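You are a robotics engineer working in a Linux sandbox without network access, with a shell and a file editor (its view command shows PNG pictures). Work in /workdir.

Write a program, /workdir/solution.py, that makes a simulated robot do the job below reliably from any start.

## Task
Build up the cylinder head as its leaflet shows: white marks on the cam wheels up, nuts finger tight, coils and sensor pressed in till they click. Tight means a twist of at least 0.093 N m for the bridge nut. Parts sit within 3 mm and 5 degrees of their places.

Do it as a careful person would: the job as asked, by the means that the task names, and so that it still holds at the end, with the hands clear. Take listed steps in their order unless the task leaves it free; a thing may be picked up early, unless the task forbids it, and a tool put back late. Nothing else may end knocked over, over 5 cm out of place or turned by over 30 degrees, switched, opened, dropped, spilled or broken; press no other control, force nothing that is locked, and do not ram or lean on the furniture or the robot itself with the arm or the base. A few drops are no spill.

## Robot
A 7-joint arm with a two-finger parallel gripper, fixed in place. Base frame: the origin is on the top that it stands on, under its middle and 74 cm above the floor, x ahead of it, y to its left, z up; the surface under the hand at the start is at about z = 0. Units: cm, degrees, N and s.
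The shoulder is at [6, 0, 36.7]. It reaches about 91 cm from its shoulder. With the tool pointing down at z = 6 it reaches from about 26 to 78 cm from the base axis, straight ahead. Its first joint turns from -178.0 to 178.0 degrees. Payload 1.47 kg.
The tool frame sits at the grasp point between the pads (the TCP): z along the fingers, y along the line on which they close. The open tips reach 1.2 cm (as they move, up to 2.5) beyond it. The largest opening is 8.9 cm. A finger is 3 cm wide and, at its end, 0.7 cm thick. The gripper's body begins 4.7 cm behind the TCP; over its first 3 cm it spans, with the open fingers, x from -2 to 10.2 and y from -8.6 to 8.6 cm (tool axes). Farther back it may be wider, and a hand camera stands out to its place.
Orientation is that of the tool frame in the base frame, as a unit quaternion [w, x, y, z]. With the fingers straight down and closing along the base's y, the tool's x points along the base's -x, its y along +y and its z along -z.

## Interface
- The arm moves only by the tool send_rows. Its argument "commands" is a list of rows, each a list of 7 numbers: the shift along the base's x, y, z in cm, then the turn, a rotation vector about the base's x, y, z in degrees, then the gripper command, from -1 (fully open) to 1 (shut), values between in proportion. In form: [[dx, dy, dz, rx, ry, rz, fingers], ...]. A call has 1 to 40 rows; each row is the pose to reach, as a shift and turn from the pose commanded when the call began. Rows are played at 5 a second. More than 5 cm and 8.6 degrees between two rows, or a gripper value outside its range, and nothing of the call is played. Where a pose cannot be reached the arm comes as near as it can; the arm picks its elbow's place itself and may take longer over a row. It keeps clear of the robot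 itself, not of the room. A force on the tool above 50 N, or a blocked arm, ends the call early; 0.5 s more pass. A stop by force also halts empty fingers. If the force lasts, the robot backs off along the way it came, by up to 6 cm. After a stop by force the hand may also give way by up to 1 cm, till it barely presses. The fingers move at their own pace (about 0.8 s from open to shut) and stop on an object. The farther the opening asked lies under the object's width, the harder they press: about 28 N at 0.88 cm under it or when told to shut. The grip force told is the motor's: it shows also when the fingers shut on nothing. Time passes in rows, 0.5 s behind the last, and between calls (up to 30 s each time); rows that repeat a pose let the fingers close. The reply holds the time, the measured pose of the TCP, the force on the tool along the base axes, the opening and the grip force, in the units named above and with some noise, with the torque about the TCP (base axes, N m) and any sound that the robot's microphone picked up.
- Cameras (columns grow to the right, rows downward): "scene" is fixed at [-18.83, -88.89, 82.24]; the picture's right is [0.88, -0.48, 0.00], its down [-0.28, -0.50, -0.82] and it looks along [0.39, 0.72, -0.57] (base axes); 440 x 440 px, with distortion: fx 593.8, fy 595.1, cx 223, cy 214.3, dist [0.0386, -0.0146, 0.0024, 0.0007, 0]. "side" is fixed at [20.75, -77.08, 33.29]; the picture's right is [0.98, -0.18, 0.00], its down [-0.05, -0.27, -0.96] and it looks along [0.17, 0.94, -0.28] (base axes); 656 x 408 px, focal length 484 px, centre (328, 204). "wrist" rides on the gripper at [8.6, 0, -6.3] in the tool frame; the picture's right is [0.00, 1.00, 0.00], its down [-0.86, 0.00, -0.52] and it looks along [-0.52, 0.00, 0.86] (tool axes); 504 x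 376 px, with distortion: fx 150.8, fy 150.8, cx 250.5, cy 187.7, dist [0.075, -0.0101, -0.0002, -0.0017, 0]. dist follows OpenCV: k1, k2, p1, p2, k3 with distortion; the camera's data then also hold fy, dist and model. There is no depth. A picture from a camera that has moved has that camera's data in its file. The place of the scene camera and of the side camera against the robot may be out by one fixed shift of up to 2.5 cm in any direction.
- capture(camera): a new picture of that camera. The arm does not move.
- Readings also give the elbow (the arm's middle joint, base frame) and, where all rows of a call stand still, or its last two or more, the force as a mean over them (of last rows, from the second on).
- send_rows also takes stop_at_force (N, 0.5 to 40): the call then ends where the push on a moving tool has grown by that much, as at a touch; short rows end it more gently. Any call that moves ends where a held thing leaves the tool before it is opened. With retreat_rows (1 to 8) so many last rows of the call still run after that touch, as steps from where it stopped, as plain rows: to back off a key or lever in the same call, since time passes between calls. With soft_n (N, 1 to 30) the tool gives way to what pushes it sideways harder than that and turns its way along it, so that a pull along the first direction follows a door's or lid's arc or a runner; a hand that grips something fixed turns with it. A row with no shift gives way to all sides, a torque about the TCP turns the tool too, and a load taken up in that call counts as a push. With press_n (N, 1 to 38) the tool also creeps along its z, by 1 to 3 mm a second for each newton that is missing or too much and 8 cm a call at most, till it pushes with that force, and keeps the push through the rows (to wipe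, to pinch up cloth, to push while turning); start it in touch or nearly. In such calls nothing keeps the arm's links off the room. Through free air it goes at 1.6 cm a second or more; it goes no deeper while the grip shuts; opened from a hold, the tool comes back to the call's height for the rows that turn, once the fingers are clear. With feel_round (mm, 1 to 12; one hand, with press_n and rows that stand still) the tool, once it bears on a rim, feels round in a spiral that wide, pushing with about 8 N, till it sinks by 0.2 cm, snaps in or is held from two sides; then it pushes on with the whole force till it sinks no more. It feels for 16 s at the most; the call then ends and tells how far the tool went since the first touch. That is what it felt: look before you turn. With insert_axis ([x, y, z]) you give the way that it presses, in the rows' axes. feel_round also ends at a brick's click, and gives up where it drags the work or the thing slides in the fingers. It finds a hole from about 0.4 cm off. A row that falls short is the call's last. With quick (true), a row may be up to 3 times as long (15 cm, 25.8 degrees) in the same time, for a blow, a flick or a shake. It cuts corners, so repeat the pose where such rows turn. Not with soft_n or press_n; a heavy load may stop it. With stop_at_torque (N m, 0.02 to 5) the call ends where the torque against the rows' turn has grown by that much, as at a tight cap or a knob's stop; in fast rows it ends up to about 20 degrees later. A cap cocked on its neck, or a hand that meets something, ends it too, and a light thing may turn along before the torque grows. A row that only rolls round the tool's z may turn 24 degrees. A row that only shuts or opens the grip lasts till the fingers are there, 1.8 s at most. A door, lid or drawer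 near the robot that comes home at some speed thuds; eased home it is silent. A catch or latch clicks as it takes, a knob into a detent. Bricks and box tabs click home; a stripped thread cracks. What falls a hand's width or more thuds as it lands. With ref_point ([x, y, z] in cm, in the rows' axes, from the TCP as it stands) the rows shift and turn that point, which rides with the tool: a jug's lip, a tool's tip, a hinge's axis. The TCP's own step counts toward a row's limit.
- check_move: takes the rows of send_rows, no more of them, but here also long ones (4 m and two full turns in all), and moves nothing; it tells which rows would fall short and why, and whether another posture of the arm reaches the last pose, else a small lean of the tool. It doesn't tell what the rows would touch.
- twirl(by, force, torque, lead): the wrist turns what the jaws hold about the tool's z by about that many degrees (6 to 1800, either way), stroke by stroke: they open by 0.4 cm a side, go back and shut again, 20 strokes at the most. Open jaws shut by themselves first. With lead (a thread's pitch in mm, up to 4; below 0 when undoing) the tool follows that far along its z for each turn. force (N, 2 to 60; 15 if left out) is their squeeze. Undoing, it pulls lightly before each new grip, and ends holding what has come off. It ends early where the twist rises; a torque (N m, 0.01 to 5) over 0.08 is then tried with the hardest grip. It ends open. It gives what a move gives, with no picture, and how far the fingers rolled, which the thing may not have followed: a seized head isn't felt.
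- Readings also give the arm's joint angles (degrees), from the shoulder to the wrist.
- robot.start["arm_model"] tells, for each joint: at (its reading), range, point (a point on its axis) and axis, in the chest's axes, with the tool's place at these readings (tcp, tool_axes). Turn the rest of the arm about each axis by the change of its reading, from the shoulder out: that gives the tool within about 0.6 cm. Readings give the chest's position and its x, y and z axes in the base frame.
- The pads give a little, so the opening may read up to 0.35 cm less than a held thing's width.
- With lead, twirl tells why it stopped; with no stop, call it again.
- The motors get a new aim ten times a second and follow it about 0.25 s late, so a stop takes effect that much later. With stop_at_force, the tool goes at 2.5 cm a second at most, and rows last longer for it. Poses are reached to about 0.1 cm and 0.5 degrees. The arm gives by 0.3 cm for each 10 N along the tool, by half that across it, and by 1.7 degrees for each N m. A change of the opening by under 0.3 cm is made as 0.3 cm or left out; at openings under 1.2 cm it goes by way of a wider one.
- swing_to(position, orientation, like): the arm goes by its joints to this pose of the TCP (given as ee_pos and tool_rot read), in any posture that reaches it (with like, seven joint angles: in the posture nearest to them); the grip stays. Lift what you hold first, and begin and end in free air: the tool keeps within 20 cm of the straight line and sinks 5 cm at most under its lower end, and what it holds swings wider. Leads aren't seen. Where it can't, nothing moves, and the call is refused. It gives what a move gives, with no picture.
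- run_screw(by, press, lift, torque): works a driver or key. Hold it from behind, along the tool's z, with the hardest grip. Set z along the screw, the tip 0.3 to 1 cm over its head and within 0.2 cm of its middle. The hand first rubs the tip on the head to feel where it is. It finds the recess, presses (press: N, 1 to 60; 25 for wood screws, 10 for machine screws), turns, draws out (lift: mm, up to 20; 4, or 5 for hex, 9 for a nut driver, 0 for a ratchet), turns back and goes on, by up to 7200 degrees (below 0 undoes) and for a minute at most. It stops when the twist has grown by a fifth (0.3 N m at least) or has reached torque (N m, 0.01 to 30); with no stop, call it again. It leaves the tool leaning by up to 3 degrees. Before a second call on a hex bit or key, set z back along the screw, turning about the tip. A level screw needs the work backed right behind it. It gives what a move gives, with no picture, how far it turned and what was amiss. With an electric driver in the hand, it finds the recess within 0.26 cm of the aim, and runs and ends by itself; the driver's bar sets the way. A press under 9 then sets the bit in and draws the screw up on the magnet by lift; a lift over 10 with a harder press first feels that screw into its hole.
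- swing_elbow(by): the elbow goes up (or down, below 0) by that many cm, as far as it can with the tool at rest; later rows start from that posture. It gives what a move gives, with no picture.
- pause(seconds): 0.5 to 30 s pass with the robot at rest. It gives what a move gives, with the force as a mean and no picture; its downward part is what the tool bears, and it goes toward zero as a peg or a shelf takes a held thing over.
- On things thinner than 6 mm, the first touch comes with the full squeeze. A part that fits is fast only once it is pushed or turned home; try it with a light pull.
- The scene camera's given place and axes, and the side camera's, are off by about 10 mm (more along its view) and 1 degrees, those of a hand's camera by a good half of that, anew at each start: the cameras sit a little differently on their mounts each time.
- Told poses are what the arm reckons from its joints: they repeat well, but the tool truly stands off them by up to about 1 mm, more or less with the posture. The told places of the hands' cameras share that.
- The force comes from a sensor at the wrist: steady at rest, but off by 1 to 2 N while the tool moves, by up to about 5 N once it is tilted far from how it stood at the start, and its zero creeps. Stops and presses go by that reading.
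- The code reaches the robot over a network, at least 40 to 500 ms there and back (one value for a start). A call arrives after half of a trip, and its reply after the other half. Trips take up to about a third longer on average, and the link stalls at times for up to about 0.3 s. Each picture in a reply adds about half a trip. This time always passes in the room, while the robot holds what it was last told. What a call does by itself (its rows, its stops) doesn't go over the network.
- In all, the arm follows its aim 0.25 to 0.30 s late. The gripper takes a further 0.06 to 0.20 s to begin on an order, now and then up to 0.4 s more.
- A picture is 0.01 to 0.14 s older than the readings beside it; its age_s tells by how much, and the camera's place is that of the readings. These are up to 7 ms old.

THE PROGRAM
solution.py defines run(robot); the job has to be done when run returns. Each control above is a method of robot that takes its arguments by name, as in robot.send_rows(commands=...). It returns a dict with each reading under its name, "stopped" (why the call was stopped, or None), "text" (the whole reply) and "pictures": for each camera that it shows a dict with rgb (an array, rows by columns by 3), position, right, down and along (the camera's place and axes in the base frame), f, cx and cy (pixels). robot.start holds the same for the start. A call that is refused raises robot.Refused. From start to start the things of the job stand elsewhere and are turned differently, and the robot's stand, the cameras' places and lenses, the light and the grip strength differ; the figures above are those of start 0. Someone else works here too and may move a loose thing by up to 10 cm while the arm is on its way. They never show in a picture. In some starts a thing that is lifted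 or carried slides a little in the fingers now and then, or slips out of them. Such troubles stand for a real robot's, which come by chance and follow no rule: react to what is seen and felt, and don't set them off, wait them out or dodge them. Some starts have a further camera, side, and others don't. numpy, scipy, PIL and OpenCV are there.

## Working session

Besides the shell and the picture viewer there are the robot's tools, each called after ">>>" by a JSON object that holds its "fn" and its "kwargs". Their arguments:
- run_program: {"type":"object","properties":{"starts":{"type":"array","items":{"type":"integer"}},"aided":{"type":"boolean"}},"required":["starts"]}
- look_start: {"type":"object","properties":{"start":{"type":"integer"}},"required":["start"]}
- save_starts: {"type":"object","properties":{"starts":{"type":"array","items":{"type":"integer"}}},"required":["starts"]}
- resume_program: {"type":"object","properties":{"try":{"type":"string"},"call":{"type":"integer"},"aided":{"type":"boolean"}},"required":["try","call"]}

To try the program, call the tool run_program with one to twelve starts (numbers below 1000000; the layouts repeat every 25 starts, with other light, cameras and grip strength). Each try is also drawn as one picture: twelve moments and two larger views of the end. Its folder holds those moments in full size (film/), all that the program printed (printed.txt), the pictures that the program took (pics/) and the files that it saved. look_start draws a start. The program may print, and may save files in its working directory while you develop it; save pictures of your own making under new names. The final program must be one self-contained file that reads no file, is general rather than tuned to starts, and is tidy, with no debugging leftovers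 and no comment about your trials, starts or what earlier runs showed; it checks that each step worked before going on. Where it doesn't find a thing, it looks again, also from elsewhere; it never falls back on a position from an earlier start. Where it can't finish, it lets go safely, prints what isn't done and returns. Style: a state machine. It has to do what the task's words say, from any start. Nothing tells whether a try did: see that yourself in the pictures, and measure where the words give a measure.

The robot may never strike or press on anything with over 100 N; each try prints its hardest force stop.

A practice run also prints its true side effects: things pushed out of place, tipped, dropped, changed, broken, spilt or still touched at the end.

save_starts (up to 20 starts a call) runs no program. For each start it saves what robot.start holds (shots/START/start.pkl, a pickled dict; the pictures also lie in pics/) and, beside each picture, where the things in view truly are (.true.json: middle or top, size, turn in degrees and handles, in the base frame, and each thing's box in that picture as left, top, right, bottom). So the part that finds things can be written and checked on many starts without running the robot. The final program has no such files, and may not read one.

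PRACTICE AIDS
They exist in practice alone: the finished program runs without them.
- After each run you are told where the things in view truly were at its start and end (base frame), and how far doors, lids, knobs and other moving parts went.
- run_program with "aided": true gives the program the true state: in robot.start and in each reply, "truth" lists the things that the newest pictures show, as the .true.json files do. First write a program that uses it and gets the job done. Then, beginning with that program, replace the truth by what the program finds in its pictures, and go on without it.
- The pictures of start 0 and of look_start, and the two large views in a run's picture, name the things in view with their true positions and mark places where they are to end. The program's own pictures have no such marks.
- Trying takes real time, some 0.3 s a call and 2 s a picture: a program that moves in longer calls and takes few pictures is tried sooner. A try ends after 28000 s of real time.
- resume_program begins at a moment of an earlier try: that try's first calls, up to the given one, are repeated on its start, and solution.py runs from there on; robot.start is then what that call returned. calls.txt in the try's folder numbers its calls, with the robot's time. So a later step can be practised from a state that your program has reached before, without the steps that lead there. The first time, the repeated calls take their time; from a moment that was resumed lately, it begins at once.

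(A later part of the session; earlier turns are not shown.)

>>> {"fn": "run_program", "kwargs": {"starts": [200,201,202,203,204,205,206,207,208,209,210,211], "aided": false}}

```text
start 200: the program ran to its end; ended at 4389 s after 2387 calls; force stops 0; side effects: head sensor on the floor; picture: runs/043_start200/film.png
truly, at the start (base frame, cm): cylinder head middle [28.0, 18.3, 6.3], turned -90.0 degrees; bucket tappet middle [42.9, 1.4, 1.3], turned 63.0 degrees; bucket tappet middle [27.8, -31.1, 1.3], turned 45.0 degrees; bucket tappet middle [21.5, -22.0, 2.3], turned 42.0 degrees; bucket tappet middle [34.5, -15.9, 1.3], turned -17.0 degrees; bucket tappet middle [33.8, -4.0, 1.3], turned -166.0 degrees; bucket tappet middle [29.0, 1.7, 1.3], turned 43.0 degrees; bucket tappet middle [22.1, -32.4, 1.3], turned -42.0 degrees; bucket tappet middle [56.7, -5.3, 1.3], turned 19.0 degrees; inlet camshaft middle [30.6, 57.1, 4.0], turned -81.0 degrees; exhaust camshaft middle [39.6, 58.6, 4.0], turned -81.0 degrees; bearing bridge middle [16.1, 50.4, 1.1], turned 133.0 degrees; bearing bridge middle [15.5, 38.2, 1.1], turned -67.0 degrees; bridge nut middle [44.3, 19.4, 0.7], turned -124.0 degrees; bridge nut middle [50.5, -16.6, 0.7], turned -129.0 degrees; bridge nut middle [51.7, -6.0, 0.7], turned -33.0 degrees
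truly, at the end (base frame, cm): cylinder head middle [28.1, 18.3, 6.3], turned -90.0 degrees; bucket tappet middle [32.3, 26.1, 6.7], turned 47.0 degrees; bucket tappet middle [23.8, 26.1, 6.7], turned 101.0 degrees; bucket tappet middle [23.9, 13.9, 6.7], turned -180.0 degrees; bucket tappet middle [23.9, 17.7, 6.7], turned 78.0 degrees; bucket tappet middle [32.3, 17.7, 6.7], turned -69.0 degrees; bucket tappet middle [32.3, 13.9, 6.7], turned 44.0 degrees; bucket tappet middle [23.8, 22.3, 6.7], turned 111.0 degrees; bucket tappet middle [32.3, 22.3, 6.7], turned 125.0 degrees; inlet camshaft middle [23.9, 22.0, 9.6], turned -90.0 degrees; exhaust camshaft middle [32.3, 21.9, 9.6], turned -90.0 degrees; bearing bridge middle [28.1, 10.4, 10.7], turned 90.0 degrees; bearing bridge middle [28.1, 29.5, 10.7], turned -90.0 degrees; bridge nut middle [21.4, 29.5, 12.4], turned -48.0 degrees; bridge nut middle [34.6, 29.5, 12.4], turned 143.0 degrees; bridge nut middle [34.7, 10.5, 12.4], turned 145.0 degrees
pick: the arm was stopped: stopped in row 4: the held thing left the tool; the commanded pose is now the measured one
carry: the arm was stopped: the held thing left the tool; the commanded pose is now the measured one
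Not done: not fitted: sensor

start 201: the program ran to its end; ended at 3270 s after 1922 calls; force stops 0; side effects: none; picture: runs/043_start201/film.png
truly, at the start (base frame, cm): cylinder head middle [31.7, 4.0, 6.3], turned -91.0 degrees; bucket tappet middle [26.9, -14.3, 1.3], turned 76.0 degrees; bucket tappet middle [31.1, -25.6, 1.3], turned 17.0 degrees; bucket tappet middle [18.6, -40.6, 1.3], turned -94.0 degrees; bucket tappet middle [7.3, -45.1, 1.3], turned 30.0 degrees; bucket tappet middle [35.4, -19.5, 1.3], turned 69.0 degrees; bucket tappet middle [53.2, -34.1, 1.3], turned 49.0 degrees; bucket tappet middle [26.8, -50.1, 1.3], turned 172.0 degrees; bucket tappet middle [36.5, -48.9, 1.3], turned -63.0 degrees; inlet camshaft middle [31.3, 36.7, 4.0], turned -76.0 degrees; exhaust camshaft middle [40.2, 38.8, 4.0], turned -76.0 degrees; bearing bridge middle [8.0, 25.5, 1.1], turned -94.0 degrees; bearing bridge middle [7.1, 37.1, 1.1], turned -59.0 degrees; bridge nut middle [46.7, -48.3, 0.7], turned -170.0 degrees; bridge nut middle [43.3, -12.3, 0.7], turned 89.0 degrees; bridge nut middle [44.1, -19.7, 0.7], turned 157.0 degrees
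truly, at the end (base frame, cm): cylinder head middle [31.7, 4.0, 6.3], turned -91.0 degrees; bucket tappet middle [35.8, -0.5, 6.7], turned -74.0 degrees; bucket tappet middle [27.6, 8.1, 6.7], turned 134.0 degrees; bucket tappet middle [27.7, 11.9, 6.7], turned 81.0 degrees; bucket tappet middle [36.1, 11.7, 6.7], turned 109.0 degrees; bucket tappet middle [36.0, 7.9, 6.7], turned 23.0 degrees; bucket tappet middle [27.4, -0.3, 6.7], turned 168.0 degrees; bucket tappet middle [27.5, 3.6, 6.7], turned -104.0 degrees; bucket tappet middle [35.9, 3.3, 6.7], turned 86.0 degrees; inlet camshaft middle [27.6, 7.9, 9.6], turned -91.0 degrees; exhaust camshaft middle [36.0, 7.6, 9.6], turned -91.0 degrees; bearing bridge middle [31.5, -3.8, 10.7], turned 88.0 degrees; bearing bridge middle [32.0, 15.3, 10.7], turned -92.0 degrees; bridge nut middle [38.6, 15.0, 12.4], turned -104.0 degrees; bridge nut middle [38.1, -3.9, 12.4], turned 126.0 degrees; bridge nut middle [25.4, 15.4, 12.4], turned 80.0 degrees
push: the bridge was pushed out, to be gripped
pick: the coil is not where it was
The cylinder head is built up.

start 202: the program ran to its end; ended at 4123 s after 2172 calls; force stops 0; side effects: none; picture: runs/043_start202/film.png
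truly, at the start (base frame, cm): cylinder head middle [35.1, 4.5, 6.3], turned -45.0 degrees; bucket tappet middle [45.4, -7.6, 1.3], turned -143.0 degrees; bucket tappet middle [54.3, -6.1, 1.3], turned 136.0 degrees; bucket tappet middle [69.3, -20.4, 1.3], turned -164.0 degrees; bucket tappet middle [34.8, -16.4, 1.3], turned 101.0 degrees; bucket tappet middle [53.8, 7.1, 1.3], turned -29.0 degrees; bucket tappet middle [58.0, -9.4, 1.3], turned 35.0 degrees; bucket tappet middle [65.7, -33.2, 1.3], turned -113.0 degrees; bucket tappet middle [82.3, -21.6, 1.3], turned -108.0 degrees; inlet camshaft middle [6.0, 31.1, 4.0], turned -29.0 degrees; exhaust camshaft middle [10.5, 39.2, 4.0], turned -29.0 degrees; bearing bridge middle [17.8, 11.8, 1.1], turned 124.0 degrees; bearing bridge middle [20.3, 47.4, 1.1], turned 55.0 degrees; bridge nut middle [57.4, -38.6, 0.7], turned 20.0 degrees; bridge nut middle [83.9, -12.2, 0.7], turned -146.0 degrees; bridge nut middle [51.4, -2.6, 0.7], turned 94.0 degrees
truly, at the end (base frame, cm): cylinder head middle [35.2, 4.5, 6.3], turned -45.0 degrees; bucket tappet middle [26.6, 7.0, 6.7], turned -148.0 degrees; bucket tappet middle [29.3, 4.3, 6.7], turned 27.0 degrees; bucket tappet middle [38.5, 7.0, 6.7], turned 18.0 degrees; bucket tappet middle [35.3, 10.2, 6.7], turned -155.0 degrees; bucket tappet middle [32.6, 12.9, 6.7], turned -87.0 degrees; bucket tappet middle [32.6, 1.0, 6.7], turned 129.0 degrees; bucket tappet middle [35.3, -1.6, 6.7], turned -28.0 degrees; bucket tappet middle [41.2, 4.3, 6.7], turned -129.0 degrees; inlet camshaft middle [29.6, 4.1, 9.6], turned -45.0 degrees; exhaust camshaft middle [35.5, 10.0, 9.6], turned -45.0 degrees; bearing bridge middle [27.2, 12.4, 10.7], turned 135.0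 degrees; bearing bridge middle [40.7, -1.0, 10.7], turned -45.0 degrees; bridge nut middle [31.9, 17.0, 12.4], turned -159.0 degrees; bridge nut middle [36.0, -5.7, 12.4], turned 6.0 degrees; bridge nut middle [22.6, 7.7, 12.4], turned -30.0 degrees
push: the bridge was pushed out, to be gripped
pick: the sensor is not where it was
The cylinder head is built up.

start 203: the program ran to its end; ended at 2965 s after 1917 calls; force stops 0; side effects: none; picture: runs/043_start203/film.png
truly, at the start (base frame, cm): cylinder head middle [25.6, 18.9, 6.3], turned -88.0 degrees; bucket tappet middle [56.9, -12.8, 1.3], turned 141.0 degrees; bucket tappet middle [23.7, -34.4, 1.3], turned -10.0 degrees; bucket tappet middle [32.6, -17.1, 1.3], turned 71.0 degrees; bucket tappet middle [31.9, -9.8, 1.3], turned 103.0 degrees; bucket tappet middle [50.0, -13.2, 1.3], turned -116.0 degrees; bucket tappet middle [45.1, -36.9, 1.3], turned -9.0 degrees; bucket tappet middle [8.5, -23.8, 1.3], turned -5.0 degrees; bucket tappet middle [39.5, 0.7, 1.3], turned 127.0 degrees; inlet camshaft middle [33.6, 48.0, 4.0], turned -90.0 degrees; exhaust camshaft middle [42.8, 48.0, 4.0], turned -90.0 degrees; bearing bridge middle [1.2, 44.3, 1.1], turned -78.0 degrees; bearing bridge middle [20.8, 38.1, 1.1], turned 91.0 degrees; bridge nut middle [44.3, 17.0, 0.7], turned -79.0 degrees; bridge nut middle [40.5, -3.7, 0.7], turned 176.0 degrees; bridge nut middle [36.2, -11.4, 0.7], turned -20.0 degrees
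truly, at the end (base frame, cm): cylinder head middle [25.5, 18.9, 6.3], turned -89.0 degrees; bucket tappet middle [21.1, 26.6, 6.7], turned -71.0 degrees; bucket tappet middle [21.3, 18.2, 6.7], turned 154.0 degrees; bucket tappet middle [21.4, 14.4, 6.7], turned -179.0 degrees; bucket tappet middle [29.5, 26.8, 6.7], turned 134.0 degrees; bucket tappet middle [29.7, 18.4, 6.7], turned 5.0 degrees; bucket tappet middle [21.2, 22.8, 6.7], turned 92.0 degrees; inlet camshaft middle [21.2, 22.5, 9.6], turned -89.0 degrees; exhaust camshaft middle [29.6, 22.8, 9.6], turned -89.0 degrees; bearing bridge middle [25.2, 30.1, 10.7], turned 91.0 degrees; bearing bridge middle [25.7, 11.2, 10.7], turned 92.0 degrees; bridge nut middle [18.6, 29.9, 12.4], turned 125.0 degrees; bridge nut middle [31.8, 30.3, 12.4], turned 52.0 degrees; bridge nut middle [19.1, 10.9, 12.4], turned -143.0 degrees; bridge nut middle [32.3, 11.3, 12.4], turned 39.0 degrees; ignition coil middle [25.6, 16.4, 9.6], turned 51.0 degrees
pick: the arm was stopped: stopped in row 4: the held thing left the tool; the commanded pose is now the measured one
The cylinder head is built up.

start 204: the program ran to its end; ended at 3684 s after 2165 calls; force stops 0; side effects: none; picture: runs/043_start204/film.png
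truly, at the start (base frame, cm): cylinder head middle [28.0, 13.3, 6.3], turned -90.0 degrees; bucket tappet middle [35.0, -14.9, 1.3], turned -53.0 degrees; bucket tappet middle [50.9, -14.6, 1.3], turned -90.0 degrees; bucket tappet middle [31.7, -3.2, 1.3], turned -121.0 degrees; bucket tappet middle [35.5, -28.8, 1.3], turned -170.0 degrees; bucket tappet middle [42.0, 0.7, 1.3], turned -27.0 degrees; bucket tappet middle [23.0, -40.8, 1.3], turned 175.0 degrees; bucket tappet middle [36.7, -35.1, 1.3], turned -140.0 degrees; bucket tappet middle [33.2, -21.6, 1.3], turned 4.0 degrees; inlet camshaft middle [36.4, 50.4, 4.0], turned -90.0 degrees; exhaust camshaft middle [55.2, 57.1, 2.3], turned 59.0 degrees; bearing bridge middle [6.9, 41.5, 1.1], turned -104.0 degrees; bearing bridge middle [27.8, 38.7, 1.1], turned 9.0 degrees; bridge nut middle [42.1, 18.4, 0.7], turned -71.0 degrees; bridge nut middle [18.4, -38.6, 0.7], turned 32.0 degrees; bridge nut middle [33.1, -16.9, 0.7], turned 50.0 degrees
truly, at the end (base frame, cm): cylinder head middle [28.0, 13.3, 6.3], turned -90.0 degrees; bucket tappet middle [23.8, 8.9, 6.7], turned -10.0 degrees; bucket tappet middle [32.2, 17.3, 6.7], turned 74.0 degrees; bucket tappet middle [32.2, 8.9, 6.7], turned -127.0 degrees; bucket tappet middle [23.8, 21.1, 6.7], turned -124.0 degrees; bucket tappet middle [23.8, 12.7, 6.7], turned 49.0 degrees; bucket tappet middle [32.2, 21.1, 6.7], turned -28.0 degrees; bucket tappet middle [23.8, 17.3, 6.7], turned -122.0 degrees; bucket tappet middle [32.2, 12.7, 6.7], turned 2.0 degrees; inlet camshaft middle [23.8, 17.0, 9.6], turned -90.0 degrees; exhaust camshaft middle [32.2, 16.9, 9.6], turned -90.0 degrees; bearing bridge middle [28.0, 24.5, 10.7], turned 90.0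 degrees; bearing bridge middle [28.1, 5.5, 10.7], turned -90.0 degrees; bridge nut middle [34.6, 5.5, 12.4], turned -52.0 degrees; bridge nut middle [21.4, 24.5, 12.4], turned 146.0 degrees; bridge nut middle [34.6, 24.5, 12.4], turned 33.0 degrees
pick: the tappet is not where it was
The cylinder head is built up.

start 205: the program ran to its end; ended at 3149 s after 2029 calls; force stops 0; side effects: none; picture: runs/043_start205/film.png
truly, at the start (base frame, cm): cylinder head middle [28.0, 28.3, 6.3], turned -90.0 degrees; bucket tappet middle [20.0, 12.5, 1.3], turned -76.0 degrees; bucket tappet middle [32.7, 7.9, 1.3], turned -74.0 degrees; bucket tappet middle [17.6, -19.8, 1.3], turned 91.0 degrees; bucket tappet middle [35.1, 2.1, 1.3], turned -107.0 degrees; bucket tappet middle [40.8, 18.5, 1.3], turned -87.0 degrees; bucket tappet middle [27.5, 0.0, 2.3], turned 90.0 degrees; bucket tappet middle [23.5, -21.0, 1.3], turned -34.0 degrees; bucket tappet middle [42.4, 13.5, 1.3], turned -91.0 degrees; inlet camshaft middle [29.8, 60.6, 2.3], turned 88.0 degrees; exhaust camshaft middle [42.8, 68.2, 4.0], turned -83.0 degrees; bearing bridge middle [17.0, 53.4, 1.1], turned -136.0 degrees; bearing bridge middle [13.9, 73.1, 1.1], turned 59.0 degrees; bridge nut middle [59.4, 5.5, 0.7], turned 12.0 degrees; bridge nut middle [25.8, 12.5, 0.7], turned -125.0 degrees; bridge nut middle [51.4, -14.7, 0.7], turned -78.0 degrees
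truly, at the end (base frame, cm): cylinder head middle [28.0, 28.4, 6.3], turned -90.0 degrees; bucket tappet middle [32.1, 23.9, 6.7], turned 4.0 degrees; bucket tappet middle [32.2, 32.3, 6.7], turned -156.0 degrees; bucket tappet middle [32.2, 27.8, 6.7], turned 151.0 degrees; bucket tappet middle [23.8, 32.4, 6.7], turned -41.0 degrees; bucket tappet middle [23.8, 36.1, 6.7], turned 45.0 degrees; bucket tappet middle [23.8, 23.9, 6.7], turned -171.0 degrees; bucket tappet middle [23.8, 27.8, 6.7], turned 17.0 degrees; bucket tappet middle [32.2, 36.2, 6.7], turned -56.0 degrees; inlet camshaft middle [23.8, 32.1, 9.6], turned -90.0 degrees; exhaust camshaft middle [32.2, 32.0, 9.6], turned -90.0 degrees; bearing bridge middle [28.0, 39.6, 10.7], turned 90.0 degrees; bearing bridge middle [28.0, 20.6, 10.7], turned 90.0 degrees; bridge nut middle [34.6, 39.5, 12.4], turned -8.0 degrees; bridge nut middle [34.6, 20.5, 12.4], turned -70.0 degrees; bridge nut middle [21.4, 39.6, 12.4], turned 18.0 degrees
pick: the inlet camshaft lies differently
pick: the nut is not where it was
The cylinder head is built up.

start 206: the program crashed; ended at 1564 s after 1022 calls; force stops 0; side effects: none; picture: runs/043_start206/film.png
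truly, at the start (base frame, cm): cylinder head middle [28.0, 8.3, 6.3], turned -90.0 degrees; bucket tappet middle [37.6, -8.0, 1.3], turned 97.0 degrees; bucket tappet middle [34.1, -27.3, 1.3], turned 127.0 degrees; bucket tappet middle [34.7, -18.7, 1.3], turned 111.0 degrees; bucket tappet middle [14.7, -27.4, 1.3], turned -53.0 degrees; bucket tappet middle [43.5, 18.3, 1.3], turned -17.0 degrees; bucket tappet middle [42.7, 10.9, 1.3], turned 42.0 degrees; bucket tappet middle [30.4, -38.9, 1.3], turned -10.0 degrees; bucket tappet middle [18.6, -8.9, 1.3], turned -151.0 degrees; inlet camshaft middle [10.2, 30.0, 2.3], turned 4.0 degrees; exhaust camshaft middle [53.6, 48.0, 2.2], turned 96.0 degrees; bearing bridge middle [18.5, 46.5, 1.1], turned 150.0 degrees; bearing bridge middle [32.7, 25.6, 1.1], turned 95.0 degrees; bridge nut middle [49.6, -15.2, 0.7], turned 155.0 degrees; bridge nut middle [31.1, -7.1, 0.7], turned 10.0 degrees; bridge nut middle [15.1, -37.7, 0.7], turned -171.0 degrees
truly, at the end (base frame, cm): cylinder head middle [28.0, 8.3, 6.3], turned -90.0 degrees; bucket tappet middle [37.6, -8.0, 1.3], turned 97.0 degrees; bucket tappet middle [32.2, 16.1, 6.7], turned -85.0 degrees; bucket tappet middle [34.7, -18.7, 1.3], turned 111.0 degrees; bucket tappet middle [14.7, -27.4, 1.3], turned -53.0 degrees; bucket tappet middle [23.8, 16.1, 6.7], turned 133.0 degrees; bucket tappet middle [23.8, 12.3, 6.7], turned 27.0 degrees; bucket tappet middle [40.7, -25.1, 4.9], turned 6.0 degrees; bucket tappet middle [18.6, -8.9, 1.3], turned -151.0 degrees; inlet camshaft middle [10.2, 30.0, 2.3], turned 4.0 degrees; exhaust camshaft middle [53.6, 48.0, 2.2], turned 96.0 degrees; bearing bridge middle [18.5, 46.5, 1.1], turned 150.0 degrees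; bearing bridge middle [32.7, 25.6, 1.1], turned 95.0 degrees; bridge nut middle [49.6, -15.2, 0.7], turned 155.0 degrees; bridge nut middle [31.1, -7.1, 0.7], turned 10.0 degrees; bridge nut middle [15.1, -37.7, 0.7], turned -171.0 degrees
pick: the tappet was not gripped as planned
carry: the arm was stopped: the held thing left the tool; the commanded pose is now the measured one
examine: no tappet is where one seemed to be
examine: no tappet is where one seemed to be
examine: no tappet is where one seemed to be
examine: no tappet is where one seemed to be
examine: no tappet is where one seemed to be
examine: no tappet is where one seemed to be
examine: no tappet is where one seemed to be
examine: no tappet is where one seemed to be
examine: no tappet is where one seemed to be
examine: no tappet is where one seemed to be
examine: no tappet is where one seemed to be
examine: no tappet is where one seemed to be
examine: no tappet is where one seemed to be
examine: no tappet is where one seemed to be
examine: no tappet is where one seemed to be
examine: no tappet is where one seemed to be
Traceback (most recent call last):
  File "solution.py", line 2860, in run
    Job(robot).run()
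    ~~~~~~~~~~~~~~^^
  File "solution.py", line 2312, in run
    state = getattr(self, state.name.lower())()
  File "solution.py", line 2426, in examine
    if seen.score * max(colours, 0.33) > 0.2 and has_room(seen, STAND + solids):
                                                 ~~~~~~~~^^^^^^^^^^^^^^^^^^^^^^
  File "solution.py", line 1035, in has_room
    return bool(overlap(thing, solids) < leeway)
                ~~~~~~~^^^^^^^^^^^^^^^
  File "solution.py", line 1031, in overlap
    return -clearance(centres[free], radii[free], solids, 0.0)
            ~~~~~~~~~^^^^^^^^^^^^^^^^^^^^^^^^^^^^^^^^^^^^^^^^^
  File "solution.py", line 241, in clearance
    return gaps.reshape(centres.shape[:-1]).min(-1)
           ~~~~~~~~~~~~~~~~~~~~~~~~~~~~~~~~~~~~^^^^
ValueError: zero-size array to reduction operation minimum which has no identity

start 207: the program ran to its end; ended at 2920 s after 1871 calls; force stops 0; side effects: none; picture: runs/043_start207/film.png
truly, at the start (base frame, cm): cylinder head middle [24.6, 19.1, 6.3], turned -83.0 degrees; bucket tappet middle [40.0, 8.7, 1.3], turned 130.0 degrees; bucket tappet middle [34.5, -1.6, 1.3], turned 143.0 degrees; bucket tappet middle [21.5, -10.0, 2.3], turned 143.0 degrees; bucket tappet middle [32.5, -34.4, 1.3], turned -15.0 degrees; bucket tappet middle [34.1, -9.5, 1.3], turned -175.0 degrees; bucket tappet middle [57.1, -4.5, 1.3], turned -69.0 degrees; bucket tappet middle [34.1, -21.4, 1.3], turned -12.0 degrees; bucket tappet middle [8.6, -24.1, 1.3], turned -174.0 degrees; inlet camshaft middle [14.4, 54.6, 2.3], turned -8.0 degrees; exhaust camshaft middle [42.0, 53.6, 2.9], turned -171.0 degrees; bearing bridge middle [14.1, 38.5, 1.1], turned 111.0 degrees; bearing bridge middle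 [5.9, 45.7, 1.1], turned 97.0 degrees; bridge nut middle [48.4, -15.6, 0.7], turned -74.0 degrees; bridge nut middle [41.0, 0.4, 0.7], turned -99.0 degrees; bridge nut middle [39.5, -26.0, 0.7], turned 51.0 degrees
truly, at the end (base frame, cm): cylinder head middle [24.6, 19.2, 6.3], turned -83.0 degrees; bucket tappet middle [19.9, 22.7, 6.7], turned -122.0 degrees; bucket tappet middle [28.8, 19.1, 6.7], turned -169.0 degrees; bucket tappet middle [29.3, 15.4, 6.7], turned -71.0 degrees; bucket tappet middle [19.5, 26.4, 6.7], turned 121.0 degrees; bucket tappet middle [20.5, 18.1, 6.7], turned -141.0 degrees; bucket tappet middle [28.3, 23.7, 6.7], turned 55.0 degrees; bucket tappet middle [27.8, 27.5, 6.7], turned -112.0 degrees; bucket tappet middle [21.0, 14.3, 6.7], turned -10.0 degrees; inlet camshaft middle [20.0, 22.3, 9.6], turned -83.0 degrees; exhaust camshaft middle [28.3, 23.5, 9.6], turned -83.0 degrees; bearing bridge middle [25.6, 11.5, 10.7], turned -83.0 degrees; bearing bridge middle [23.3, 30.3, 10.7], turned -83.0 degrees; bridge nut middle [29.8, 31.1, 12.4], turned 144.0 degrees; bridge nut middle [19.0, 10.7, 12.4], turned 130.0 degrees; bridge nut middle [16.7, 29.5, 12.4], turned 9.0 degrees
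The cylinder head is built up.

start 208: the program ran to its end; ended at 3314 s after 1910 calls; force stops 0; side effects: none; picture: runs/043_start208/film.png
truly, at the start (base frame, cm): cylinder head middle [31.0, 7.9, 6.3], turned -91.0 degrees; bucket tappet middle [34.4, -43.2, 1.3], turned 121.0 degrees; bucket tappet middle [15.9, -16.4, 2.3], turned 94.0 degrees; bucket tappet middle [30.9, -36.8, 1.3], turned -47.0 degrees; bucket tappet middle [22.9, -45.4, 1.3], turned -117.0 degrees; bucket tappet middle [18.2, -36.2, 1.3], turned 88.0 degrees; bucket tappet middle [52.7, -15.5, 1.3], turned -46.0 degrees; bucket tappet middle [32.0, -28.6, 1.3], turned -123.0 degrees; bucket tappet middle [54.4, -36.7, 1.3], turned 5.0 degrees; inlet camshaft middle [33.5, 37.1, 4.0], turned -87.0 degrees; exhaust camshaft middle [53.7, 49.7, 2.3], turned 106.0 degrees; bearing bridge middle [20.6, 31.5, 1.1], turned 131.0 degrees; bearing bridge middle [11.7, 49.2, 1.1], turned 17.0 degrees; bridge nut middle [44.0, -7.9, 0.7], turned -63.0 degrees; bridge nut middle [35.6, -9.7, 0.7], turned 38.0 degrees; bridge nut middle [50.1, -34.9, 0.7], turned -91.0 degrees
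truly, at the end (base frame, cm): cylinder head middle [31.0, 7.9, 6.3], turned -92.0 degrees; bucket tappet middle [35.2, 7.2, 6.7], turned 60.0 degrees; bucket tappet middle [35.1, 3.3, 6.7], turned -126.0 degrees; bucket tappet middle [27.0, 15.7, 6.7], turned -63.0 degrees; bucket tappet middle [35.3, 11.7, 6.7], turned -12.0 degrees; bucket tappet middle [26.9, 12.0, 6.7], turned 141.0 degrees; bucket tappet middle [26.8, 7.3, 6.7], turned 22.0 degrees; bucket tappet middle [35.4, 15.5, 6.7], turned 46.0 degrees; bucket tappet middle [26.7, 3.6, 6.7], turned 152.0 degrees; inlet camshaft middle [26.9, 11.6, 9.6], turned -92.0 degrees; exhaust camshaft middle [35.3, 11.4, 9.6], turned -92.0 degrees; bearing bridge middle [31.4, 19.0, 10.7], turned 88.0 degrees; bearing bridge middle [30.8, 0.0, 10.7], turned -92.0 degrees; bridge nut middle [24.2, 0.2, 12.4], turned 98.0 degrees; bridge nut middle [37.4, -0.1, 12.4], turned 32.0 degrees; bridge nut middle [37.9, 18.9, 12.4], turned -179.0 degrees
pick: the coil is not where it was
The cylinder head is built up.

start 209: the program ran to its end; ended at 3896 s after 2458 calls; force stops 0; side effects: none; picture: runs/043_start209/film.png
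truly, at the start (base frame, cm): cylinder head middle [28.0, 23.3, 6.3], turned -90.0 degrees; bucket tappet middle [42.8, 14.7, 1.3], turned 60.0 degrees; bucket tappet middle [34.5, 3.9, 1.3], turned -15.0 degrees; bucket tappet middle [14.6, 9.2, 1.3], turned 163.0 degrees; bucket tappet middle [31.0, -28.3, 1.3], turned 113.0 degrees; bucket tappet middle [58.6, -1.0, 1.3], turned 81.0 degrees; bucket tappet middle [35.6, -22.1, 1.3], turned 58.0 degrees; bucket tappet middle [33.7, -4.4, 1.3], turned 73.0 degrees; bucket tappet middle [36.6, -29.9, 1.3], turned 131.0 degrees; inlet camshaft middle [19.4, 41.7, 2.3], turned -178.0 degrees; exhaust camshaft middle [49.4, 58.6, 2.8], turned -160.0 degrees; bearing bridge middle [2.5, 59.2, 1.1], turned -52.0 degrees; bearing bridge middle [22.4, 58.7, 1.1], turned -15.0 degrees; bridge nut middle [25.3, -23.6, 0.7], turned 175.0 degrees; bridge nut middle [7.9, -20.6, 0.7], turned 128.0 degrees; bridge nut middle [47.7, -24.6, 0.7], turned 151.0 degrees
truly, at the end (base frame, cm): cylinder head middle [28.0, 23.3, 6.3], turned -90.0 degrees; bucket tappet middle [32.2, 31.1, 6.7], turned 0.0 degrees; bucket tappet middle [32.2, 22.7, 6.7], turned -1.0 degrees; bucket tappet middle [23.8, 27.3, 6.7], turned -132.0 degrees; bucket tappet middle [23.8, 22.7, 6.7], turned -105.0 degrees; bucket tappet middle [32.2, 27.3, 6.7], turned 71.0 degrees; bucket tappet middle [23.7, 18.9, 6.7], turned 171.0 degrees; bucket tappet middle [23.8, 31.2, 6.7], turned -172.0 degrees; inlet camshaft middle [23.8, 27.0, 9.6], turned -90.0 degrees; exhaust camshaft middle [32.2, 27.0, 9.6], turned -90.0 degrees; bearing bridge middle [28.0, 34.5, 10.7], turned -90.0 degrees; bearing bridge middle [27.9, 15.6, 10.7], turned -90.0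 degrees; bridge nut middle [34.6, 34.5, 12.4], turned -96.0 degrees; bridge nut middle [21.3, 15.5, 12.4], turned -76.0 degrees; bridge nut middle [34.5, 15.5, 12.4], turned 82.0 degrees; bridge nut middle [21.4, 34.5, 12.4], turned 143.0 degrees
pick: the tappet is not where it was
pick: the sensor has something in the fingers' way
pick: the sensor has something in the fingers' way
pick: the sensor has something in the fingers' way
push: the sensor was pushed out, to be gripped
choose: the sensor cannot be taken to its seat
choose: the sensor cannot be taken to its seat
push: the sensor lies differently
push: the sensor was pushed out, to be gripped
choose: the sensor cannot be taken to its seat
push: the sensor was pushed out, to be gripped
choose: the sensor cannot be taken to its seat
Not done: not fitted: sensor

start 210: the program ran to its end; ended at 3025 s after 2055 calls; force stops 0; side effects: none; picture: runs/043_start210/film.png
truly, at the start (base frame, cm): cylinder head middle [46.9, 14.4, 6.3], turned -135.0 degrees; bucket tappet middle [32.1, 25.0, 1.3], turned -76.0 degrees; bucket tappet middle [34.1, -5.5, 1.3], turned 42.0 degrees; bucket tappet middle [42.7, -4.6, 1.3], turned 69.0 degrees; bucket tappet middle [17.0, -21.6, 1.3], turned 123.0 degrees; bucket tappet middle [27.6, -13.8, 1.3], turned -78.0 degrees; bucket tappet middle [10.3, -20.3, 1.3], turned 44.0 degrees; bucket tappet middle [31.6, -10.1, 1.3], turned -160.0 degrees; bucket tappet middle [30.1, 18.5, 1.3], turned 121.0 degrees; inlet camshaft middle [70.1, 41.1, 2.3], turned 45.0 degrees; exhaust camshaft middle [81.9, 28.4, 4.0], turned -135.0 degrees; bearing bridge middle [53.9, 55.1, 1.1], turned -32.0 degrees; bearing bridge middle [32.9, 39.0, 1.1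], turned 123.0 degrees; bridge nut middle [35.1, -28.2, 0.7], turned 20.0 degrees; bridge nut middle [38.4, -23.9, 0.7], turned 5.0 degrees; bridge nut middle [37.3, -3.0, 0.7], turned 128.0 degrees
truly, at the end (base frame, cm): cylinder head middle [46.9, 14.4, 6.3], turned -135.0 degrees; bucket tappet middle [55.4, 17.0, 6.7], turned -90.0 degrees; bucket tappet middle [40.8, 14.2, 6.7], turned -145.0 degrees; bucket tappet middle [49.5, 11.0, 6.7], turned -177.0 degrees; bucket tappet middle [46.7, 8.3, 6.7], turned 169.0 degrees; bucket tappet middle [43.5, 17.0, 6.7], turned 80.0 degrees; bucket tappet middle [46.7, 20.2, 6.7], turned 169.0 degrees; inlet camshaft middle [46.5, 20.0, 9.6], turned -135.0 degrees; exhaust camshaft middle [52.5, 14.1, 9.6], turned -135.0 degrees; bearing bridge middle [41.4, 8.9, 10.7], turned 45.0 degrees; bearing bridge middle [54.8, 22.4, 10.7], turned 45.0 degrees; bridge nut middle [50.1, 27.0, 12.4], turned 19.0 degrees; bridge nut middle [46.1, 4.2, 12.4], turned -88.0 degrees; bridge nut middle [36.7, 13.5, 12.4], turned 63.0 degrees; bridge nut middle [59.5, 17.7, 12.4], turned -39.0 degrees; ignition coil middle [51.0, 18.6, 9.6], turned 120.0 degrees
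The cylinder head is built up.

start 211: the program ran to its end; ended at 3247 s after 2003 calls; force stops 0; side effects: none; picture: runs/043_start211/film.png
truly, at the start (base frame, cm): cylinder head middle [24.6, 6.0, 6.3], turned -88.0 degrees; bucket tappet middle [31.6, -40.7, 1.3], turned 94.0 degrees; bucket tappet middle [13.0, -25.9, 1.3], turned -132.0 degrees; bucket tappet middle [32.7, -11.0, 1.3], turned 97.0 degrees; bucket tappet middle [57.9, -26.9, 1.3], turned 175.0 degrees; bucket tappet middle [32.1, -19.2, 1.3], turned -133.0 degrees; bucket tappet middle [11.6, -31.3, 1.3], turned -45.0 degrees; bucket tappet middle [43.0, -40.1, 1.3], turned -109.0 degrees; bucket tappet middle [50.1, -14.6, 1.3], turned -26.0 degrees; inlet camshaft middle [29.2, 44.3, 4.0], turned -104.0 degrees; exhaust camshaft middle [38.2, 42.1, 4.0], turned -104.0 degrees; bearing bridge middle [25.1, 24.3, 1.1], turned -90.0 degrees; bearing bridge middle [9.4, 36.8, 1.1], turned -30.0 degrees; bridge nut middle [58.7, -31.9, 0.7], turned 72.0 degrees; bridge nut middle [44.3, -3.9, 0.7], turned -174.0 degrees; bridge nut middle [49.5, -28.1, 0.7], turned 140.0 degrees
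truly, at the end (base frame, cm): cylinder head middle [24.6, 6.0, 6.3], turned -88.0 degrees; bucket tappet middle [28.6, 13.9, 6.7], turned 134.0 degrees; bucket tappet middle [20.5, 1.5, 6.7], turned 86.0 degrees; bucket tappet middle [28.8, 5.5, 6.7], turned 66.0 degrees; bucket tappet middle [28.9, 1.7, 6.7], turned -173.0 degrees; bucket tappet middle [28.6, 10.1, 6.7], turned -180.0 degrees; bucket tappet middle [20.3, 9.9, 6.7], turned 83.0 degrees; bucket tappet middle [20.4, 5.3, 6.7], turned -1.0 degrees; bucket tappet middle [20.1, 13.7, 6.7], turned 170.0 degrees; inlet camshaft middle [20.3, 9.6, 9.6], turned -88.0 degrees; exhaust camshaft middle [28.7, 9.8, 9.6], turned -88.0 degrees; bearing bridge middle [24.8, -1.8, 10.7], turned -88.0 degrees; bearing bridge middle [24.2, 17.2, 10.7], turned -88.0 degrees; bridge nut middle [18.2, -2.0, 12.4], turned 83.0 degrees; bridge nut middle [31.4, -1.6, 12.4], turned -54.0 degrees; bridge nut middle [30.8, 17.4, 12.4], turned -22.0 degrees
pick: the camshaft rack seems to have been moved
pick: the arm was stopped: stopped in row 4: the held thing left the tool; the commanded pose is now the measured one
The cylinder head is built up.
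```

View /workdir/runs/043_start206/film.png

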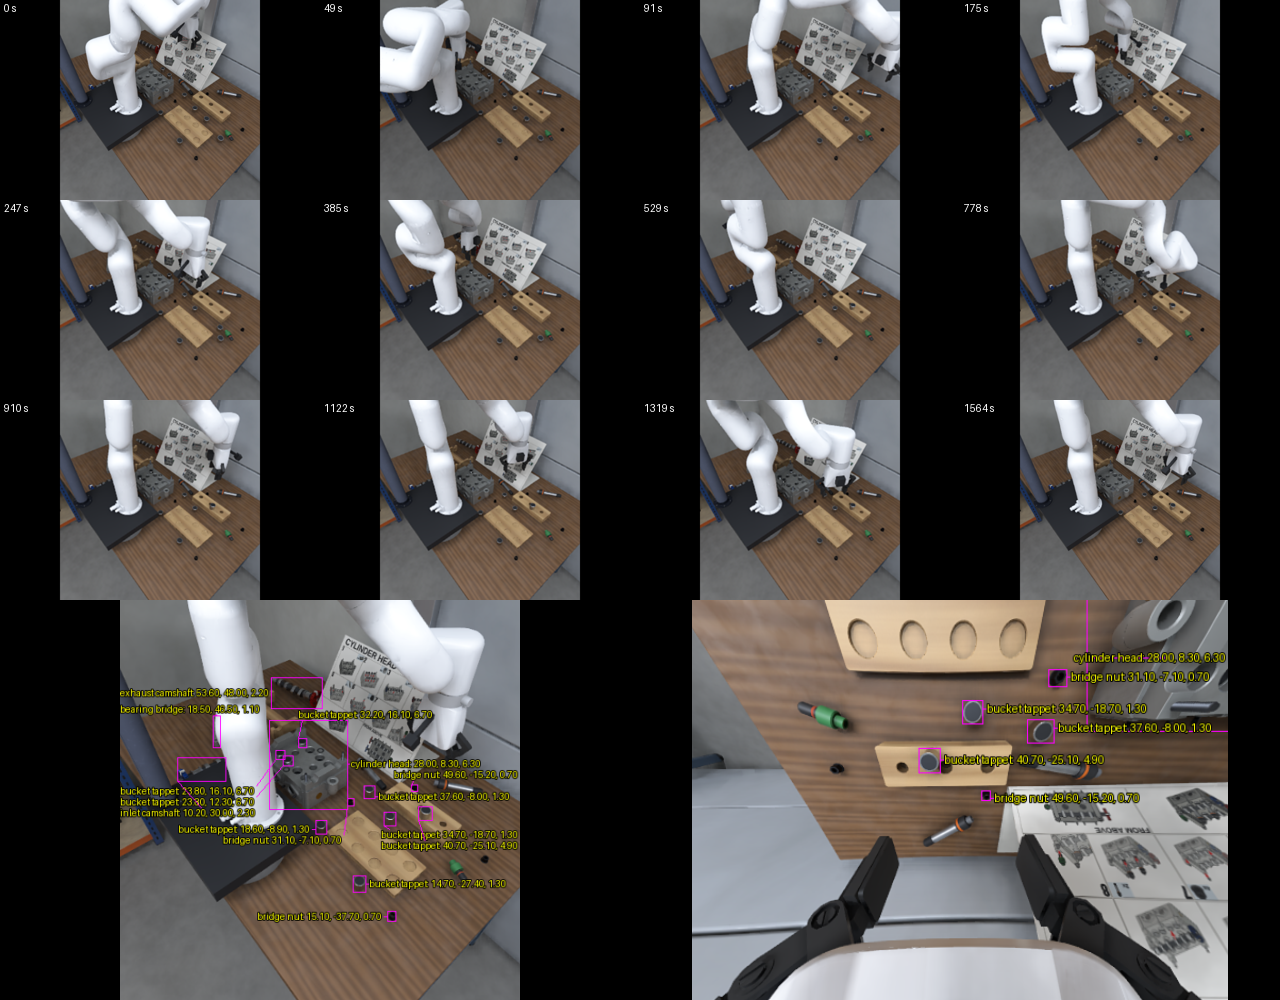

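```bash
cd /workdir; ls runs/043_start206 runs/043_start206/film; ls runs/043_start206/pics | wc -l; ls runs/043_start206/pics | tail -5; grep -n "left the tool" runs/043_start206/calls.txt | head; head -3 runs/043_start206/calls.txt | cut -c1-300; cat src/30_things.py
```

```text
runs/043_start206:
calls.txt
film
film.png
pics
printed.txt
solution.py

runs/043_start206/film:
00_0s.png
01_49s.png
02_91s.png
03_175s.png
04_247s.png
05_385s.png
06_529s.png
07_778s.png
08_910s.png
09_1122s.png
10_1319s.png
11_1564s.png
412
991_wrist.png
995_wrist.json
995_wrist.png
998_wrist.json
998_wrist.png
1 1.5 s send_rows
2 4.6 s swing_to
3 7.8 s swing_to


# ---------------------------------------------------------------------------------------------------------
# The things on the bench
# ---------------------------------------------------------------------------------------------------------

Colour = Enum("Colour", "BENCH PINE GREY DULL DARK WHITE RED BLUE GREEN ORANGE")


@dataclass
class Mark:
    """Points, in a thing's frame, that show a colour in every picture or, if not `present`, never do.

    `share` is the part of them that can be seen at a time.
    """
    colour: Colour
    points: np.ndarray
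    present: bool = True
    share: float = 1.0


@dataclass(eq=False)
class Rest:
    """A way to stand or lie, how far height, roll and pitch may differ from it, and how high a holder encloses it."""
    pose: np.ndarray
    slack: tuple = (0.0, 0.0, 0.0)
    enclosed: float = 0.0


@dataclass(eq=False)
class Kind:
    """What a thing is like. `outlines` are the edges that show in pictures, `grain` the size of its marks.

    The first of its `rests` is the way that it is put down on the bench; `upsets` are further ways that it may
    lie in after a fall. `flanks` are edges that only show then, and `detail` holds those that tell the ways apart.
    """
    name: str
    solids: list
    outlines: list
    marks: list
    grain: float
    rests: tuple = (Rest(np.eye(4)),)
    upsets: tuple = ()
    flanks: tuple = ()
    detail: "Kind" = None

    @cached_property
    def balls(self):
        return balls_of(self.solids)

    @cached_property
    def middle(self):
        ends = np.array([solid.pose[:3, 3] + side * solid.extent for solid in self.solids for side in BOTH])
        return (ends.min(0) + ends.max(0)) / 2

    @cached_property
    def size(self):
        """How far it reaches from its middle."""
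        return np.max(length(self.balls[:, :3] - self.middle) + self.balls[:, 3])

    @cached_property
    def is_round(self):
        return all(solid.round and length(solid.pose[:2, 3]) < 1e-6 for solid in self.solids)


@dataclass(eq=False)
class Thing:
    kind: Kind
    pose: np.ndarray
    rest: Rest = None
    score: float = 0.0
    examined: bool = False

    @property
    def solids(self):
        return placed(self.kind.solids, self.pose)

    @property
    def middle(self):
        return apply(self.pose, self.kind.middle)


BOTH = np.array([-1.0, 1.0])


def frame_points(x, y, z, step):
    """Points on a level rectangle round the z axis."""
    return np.r_[lattice(spread(-x, x, step), BOTH * y, z), lattice(BOTH * x, spread(-y, y, step)[1:-1], z)]


def lying(height, pitch=0.0):
    """The pose of a round part whose z axis lies along the bench, its origin at that height."""
    return shift(0, 0, height) @ turn(Y, 90.0 - pitch)


def flipped(height):
    """The pose of a part of that height that is turned upside down."""
    return shift(0, 0, height) @ turn(X, 180.0)


# The head's frame: origin on the bench under the deck's middle, x toward the sensor's boss, y toward "EX".
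BORES = lattice([-6.1, -2.3, 2.3, 6.1], BOTH * 4.2, 7.0)
WELLS = lattice(BOTH * 4.2, 0, 7.0)
STUDS = lattice(BOTH * 9.6, BOTH * 6.63, 12.5)
BOSS = np.array([12.9, 0.0, 8.2])


def head_kind():
    deck = box((-10.55, 10.55), (-7.85, 7.85), (0, 7))
    walls = [box(BOTH + end * 9.57, ys, (7, 9.6)) for end in BOTH for ys in ((-7.75, -5.43), (-3, 3), (5.43, 7.75))]
    saddles = [box(BOTH + end * 9.57, (-7, 7), (7, 8.4)) for end in BOTH]
    studs = [cylinder(0.37, (9.6, z), x, y) for x, y, z in STUDS]
    boss = cylinder(1.6, (4.5, BOSS[2]), BOSS[0])
    flanks = [box((-11, 11), (-7.85, 7.85), (0, 6.6)), box((-7.5, 7.5), (-9.6, 9.6), (1.5, 5.5))]
    holes = ([circle(1.43, z, x, y) for x, y, z in BORES] + [circle(1.05, z, x, y) for x, y, z in WELLS]
             + [circle(radius, 7, 0, y) for y in BOTH * 6.45 for radius in (1.07, 0.6)]
             + [circle(radius, BOSS[2], BOSS[0]) for radius in (1.6, 0.93)])
    marks = [Mark(Colour.GREY, np.r_[lattice(0, 0, 4), frame_points(9.3, 6.5, 4, 5)]),
             Mark(Colour.GREY, np.r_[frame_points(12.5, 10.5, 7, 6), frame_points(6, 4, 12, 6)], False),
             Mark(Colour.GREY, np.r_[frame_points(9.6, 7, 6.5, 4), lattice(BOTH * 9.6, [-6.6, 0, 6.6], 9)]),
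             Mark(Colour.GREY, lattice([12.3, 13.5], BOTH * 0.6, 7.5))]
    return Kind("cylinder head", [deck, *walls, *saddles, *studs, boss, *flanks], walls + studs + holes, marks, 1.5)


def leaflet_kind():
    """Its frame: origin at the middle of its foot, x toward the reader."""
    lean = shift(z=0.6) @ turn(Y, -30.0)
    sheet = box((0, 0), BOTH * 21.05, (0, 30.05)).at(lean)
    marks = [Mark(Colour.WHITE, apply(lean, lattice(0, [0, -18, -9, 9, 18], [2, 14, 27]))),
             Mark(Colour.BENCH, np.r_[lattice(2.5, spread(-20, 20, 5)), lattice([-2, -6], BOTH * 24)]),
             Mark(Colour.WHITE, apply(lean, lattice(0, spread(-19.5, 19.5, 5), 1.2)))]
    solids = [box((-2, 0), BOTH * 21.05, (0, 30.05)).at(lean), box((-20, 0), BOTH * 21, (0, 0.6)),
              box((-20, -5), BOTH * 21, (0, 9)), box((-20, -10.5), BOTH * 21, (9, 18))]
    return Kind("leaflet", solids, [sheet], marks, 2.0)


def slab_kind(name, x, y, z):
    slab = box((-x, x), (-y, y), (0, z))
    marks = [Mark(Colour.PINE, np.r_[lattice(0, 0, z / 2), frame_points(x - 0.9, y - 0.9, z - 0.3, 4)]),
             Mark(Colour.PINE, lattice(spread(-x, x, 4), BOTH * (y + 1.5), z), False),
             Mark(Colour.PINE, lattice(BOTH * (x + 1.5), spread(-y, y, 3), z), False)]
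    return Kind(name, [slab], [slab], marks, 1.2)


def rack_kind():
    spine = box((-9.5, 9.5), (-2.05, 2.05), (0, 0.8))
    bars = [box(BOTH * 0.8 + end * 9.57, ys, (0, z)) for end in BOTH
            for ys, z in (((-7, 7), 2.7), ((-7, -5.9), 4), ((-3.3, 3.3), 4), ((5.9, 7), 4))]
    outlines = [spine] + [box(BOTH * 0.8 + end * 9.57, (-7, 7), (0, 4)) for end in BOTH]
    marks = [Mark(Colour.PINE, lattice([0, -6, -3, 3, 6], [0, -1.2, 1.2], 0.6)),
             Mark(Colour.PINE, lattice(BOTH * 9.57, [-6.4, -2.2, 0, 2.2, 6.4], 3.2)),
             Mark(Colour.PINE, np.r_[lattice(spread(-6, 6, 3), BOTH * 3.5, 0.8), frame_points(12, 9, 3, 6)], False)]
    return Kind("camshaft rack", [spine, *bars], outlines, marks, 1.0)


def tappet_kind():
    body = cylinder(1.4, (0, 2.6))
    marks = [Mark(Colour.GREY, np.r_[lattice(0, 0, 2.6), ring(0.95, 2.6, 6)]), Mark(Colour.GREY, ring(2.1, 2.6), False)]
    rests, upsets = [Rest(shift()), Rest(shift(z=1.0), enclosed=1.5)], [Rest(lying(1.4)), Rest(flipped(2.6))]
    rims = [circle(1.39, 2.67), circle(1.15, 2.67), circle(1.36, 0.05), circle(1.17, 0)]
    return Kind("tappet", [body], rims, marks, 0.5, rests, upsets, [cylinder(1.4, (0.1, 2.5))])


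def camshaft_kind(name, colour):
    """Its frame: x along the shaft from the wheel to the tail, z toward the white mark."""
    lobes = [-4.0, -0.25, 4.4, 8.25]
    faces = (-12.05, -11.05)
    wheel, bolt, white_mark = rod(3.1, faces), rod(0.85, (-12.7, -12)), box((-12.17, -10.93), BOTH * 0.34, (1.9, 3.33))
    holes = [rod(0.42, (x, x), 0, -1.93).at(turn(X, angle)) for x in faces for angle in np.arange(0.0, 360, 72)]
    detail = Kind("cam wheel", [rod(2.95, faces), white_mark, bolt], [white_mark, *holes],
                  [Mark(Colour.GREY, lattice([-12.15, -10.95], 0, [2.3, 2.7, 3.1]), share=0.6)], 0.4)
    shaft = ([rod(1.6, BOTH * 0.15 + x) for x in (-8.9, -6.1)] + [rod(1.5, BOTH * 0.65 + x) for x in lobes]
             + [rod(1.18, (-8.9, -6.1)), rod(1.18, (10.55, 12.7)), rod(1.02, (-11.1, 10.6))])
    noses = [rod(0.85, BOTH * 0.65 + x, 1.35 * side) for x, side in zip(lobes, (1, 1, -1, -1))]
    marks = [Mark(colour, apply(shift(-11.55) @ turn(Y, 90.0), np.roll(ring(2.3, 0, 10), -2, 0))),
             Mark(Colour.GREY, lattice(spread(-8, 12, 2))),
             Mark(Colour.GREY, np.r_[lattice([-2.1, 2.1, 6.3, 11], BOTH * 2.2), lattice(14.2, [-1, 0, 1])], False)]
    rests = [Rest(shift(z=2.3) @ turn(Y, 4.5), (0.3, 10, 2)), Rest(shift(z=4.0), (0.3, 10, 2)),
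             Rest(shift(z=4.2) @ turn(Y, -5.0), (1.5, 10, 7))]
    upsets = [Rest(rests[0].pose @ turn(X, roll), (0.4, 15, 3)) for roll in np.arange(30.0, 360, 30)]
    return Kind(name, [wheel, *shaft, *noses], [wheel, white_mark, *shaft, *noses], marks, 0.8, rests, upsets, detail=detail)


def bridge_kind():
    parts = [box((-5.55, 5.55), (-0.98, 0.98), (0, 2.15))] + [cylinder(1.03, (0, 2.15), end * 6.63) for end in BOTH]
    holes = [circle(0.43, 2.15, end * 6.63) for end in BOTH]
    marks = [Mark(Colour.GREY, lattice([0, -1.8, 1.8, -3.6, 3.6, -5.4, 5.4], 0, 1.8)),
             Mark(Colour.GREY, lattice(spread(-6, 6, 3), BOTH * 2.2, 2.1), False),
             Mark(Colour.GREY, lattice(BOTH * 7.1, BOTH * 0.4, 1.9)),
             Mark(Colour.GREY, lattice(BOTH * 8.8, [-1, 0, 1], 2.1), False)]
    chord = box(BOTH * 0.3, (0, 0), (1.18, 1.18))
    arches = [chord.at(shift(x, y) @ turn(Y, angle)) for x, y, angle in zip(*product(BOTH * 4.2, BOTH * 0.98, spread(-68, 68, 28)))]
    upsets = [Rest(shift(z=0.98) @ turn(X, 90.0)), Rest(flipped(2.15))]
    return Kind("bridge", parts, parts + holes, marks, 0.8, upsets=upsets, detail=Kind("arches", parts, arches, [], 0.6))


def nut_kind():
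    parts = [cylinder(0.83, (0, 0.25)), cylinder(0.69, (0.25, 1.35))]
    marks = [Mark(Colour.DARK, np.r_[lattice(0, 0, 0.65), ring(0.35, 0.65, 4)]), Mark(Colour.DARK, ring(1.6, 0.9), False),
             Mark(Colour.GREY, ring(1.8, 0.9), False)]
    upsets = [Rest(lying(0.82, -7.0), (0.05, 0, 4)), Rest(flipped(1.35))]
    return Kind("nut", parts, [*parts, circle(0.4, 1.35), circle(0.4, 0)], marks, 0.4, upsets=upsets)


def coil_kind():
    """Its frame, like the sensor's: origin at the tip, z along the body."""
    parts = [cylinder(1.0, (0, 2.6)), cylinder(1.0, (2.6, 9.75)), cylinder(1.43, (9.75, 12.45)), cylinder(0.8, (12.45, 13.6)),
             cylinder(1.5, (10.1, 10.78))]
    marks = [Mark(Colour.DULL, lattice(0, 0, [11.7, 0.7, 1.3, 1.9]), share=0.8),
             Mark(Colour.ORANGE, ring(1.45, 10.45, 12), share=0.25),
             Mark(Colour.GREY, lattice(0, 0, [*spread(3.5, 9, 1.2), 11.7, 12.9]), share=0.55),
             Mark(Colour.GREY, lattice(0, BOTH * 2.1, [1, 4, 7]), False)]
    rests = [Rest(lying(0.95, 3.3), (0.5, 0, 6)), Rest(shift()), Rest(shift(z=1.0), (0.6, 1, 1), 3.6)]
    return Kind("coil", parts, parts, marks, 0.7, rests)


def sensor_kind():
    parts = [cylinder(0.8, (0, 2.4)), cylinder(1.3, (2.4, 4.3)), cylinder(0.8, (4.3, 5.5)), cylinder(0.85, (1.53, 1.88))]
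    marks = [Mark(Colour.GREEN, np.r_[lattice(0, 0, [3.4, 4.8]), ring(0.7, 3.4, 4)]),
             Mark(Colour.GREY, lattice(0, 0, [0.4, 0.8])),
             Mark(Colour.GREEN, np.r_[lattice(0, 0, [0.3, 6.6]), lattice(0, BOTH * 2.1, 3.4)], False)]
    rests = [Rest(lying(1.3), (0.2, 0, 8)), Rest(lying(2.6), (0.5, 0, 12)), Rest(shift()), Rest(shift(z=1.2), (0.3, 1, 1), 3.6)]
    return Kind("sensor", parts, parts, marks, 0.5, rests)


HEAD, LEAFLET, RACK = head_kind(), leaflet_kind(), rack_kind()
TRAY, BOARD = slab_kind("tappet tray", 12.0, 5.8, 1.5), slab_kind("coil board", 10.5, 3.4, 3.6)
INLET_CAM, EXHAUST_CAM = camshaft_kind("inlet camshaft", Colour.BLUE), camshaft_kind("exhaust camshaft", Colour.RED)
CAMS = INLET_CAM, EXHAUST_CAM
TAPPET, BRIDGE, NUT, COIL, SENSOR = tappet_kind(), bridge_kind(), nut_kind(), coil_kind(), sensor_kind()

# How many there are of each loose thing, in the order of looking for them, and the score from which a find counts.
STOCK = {TRAY: (1, 0.5), BOARD: (1, 0.5), RACK: (1, 0.45), INLET_CAM: (1, 0.45), EXHAUST_CAM: (1, 0.45), COIL: (2, 0.5),
         SENSOR: (1, 0.47), BRIDGE: (2, 0.62), TAPPET: (8, 0.52), NUT: (4, 0.66)}


@dataclass(eq=False)
class Seat:
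    """A part's place in the head's frame.

    The part can first touch the head `entry` above that pose, and is let go when it is at most `release` above it.
    """
    kind: Kind
    pose: np.ndarray
    entry: float
    release: float = 0.0

    @property
    def clicks(self):
        return self.kind in (COIL, SENSOR)


SEATS = ([Seat(TAPPET, shift(x, y, 5.4), 1.6, 0.6) for x, y, _ in BORES]
         + [Seat(INLET_CAM, shift(-2.07, -4.2, 9.6), 1.8), Seat(EXHAUST_CAM, shift(-2.07, 4.2, 9.6), 1.8)]
         + [Seat(BRIDGE, shift(x, 0, 9.6) @ turn(Z, 90.0), 2.9) for x in BOTH * 9.6]
         + [Seat(NUT, shift(x, y, 11.7), 0.8, 0.8) for x, y, _ in STUDS[[0, 3, 1, 2]]]
         + [Seat(COIL, shift(x, y, 2.7), 4.3, 0.3) for x, y, _ in WELLS] + [Seat(SENSOR, shift(BOSS[0], 0, 5.8), 2.4, 0.5)])
```

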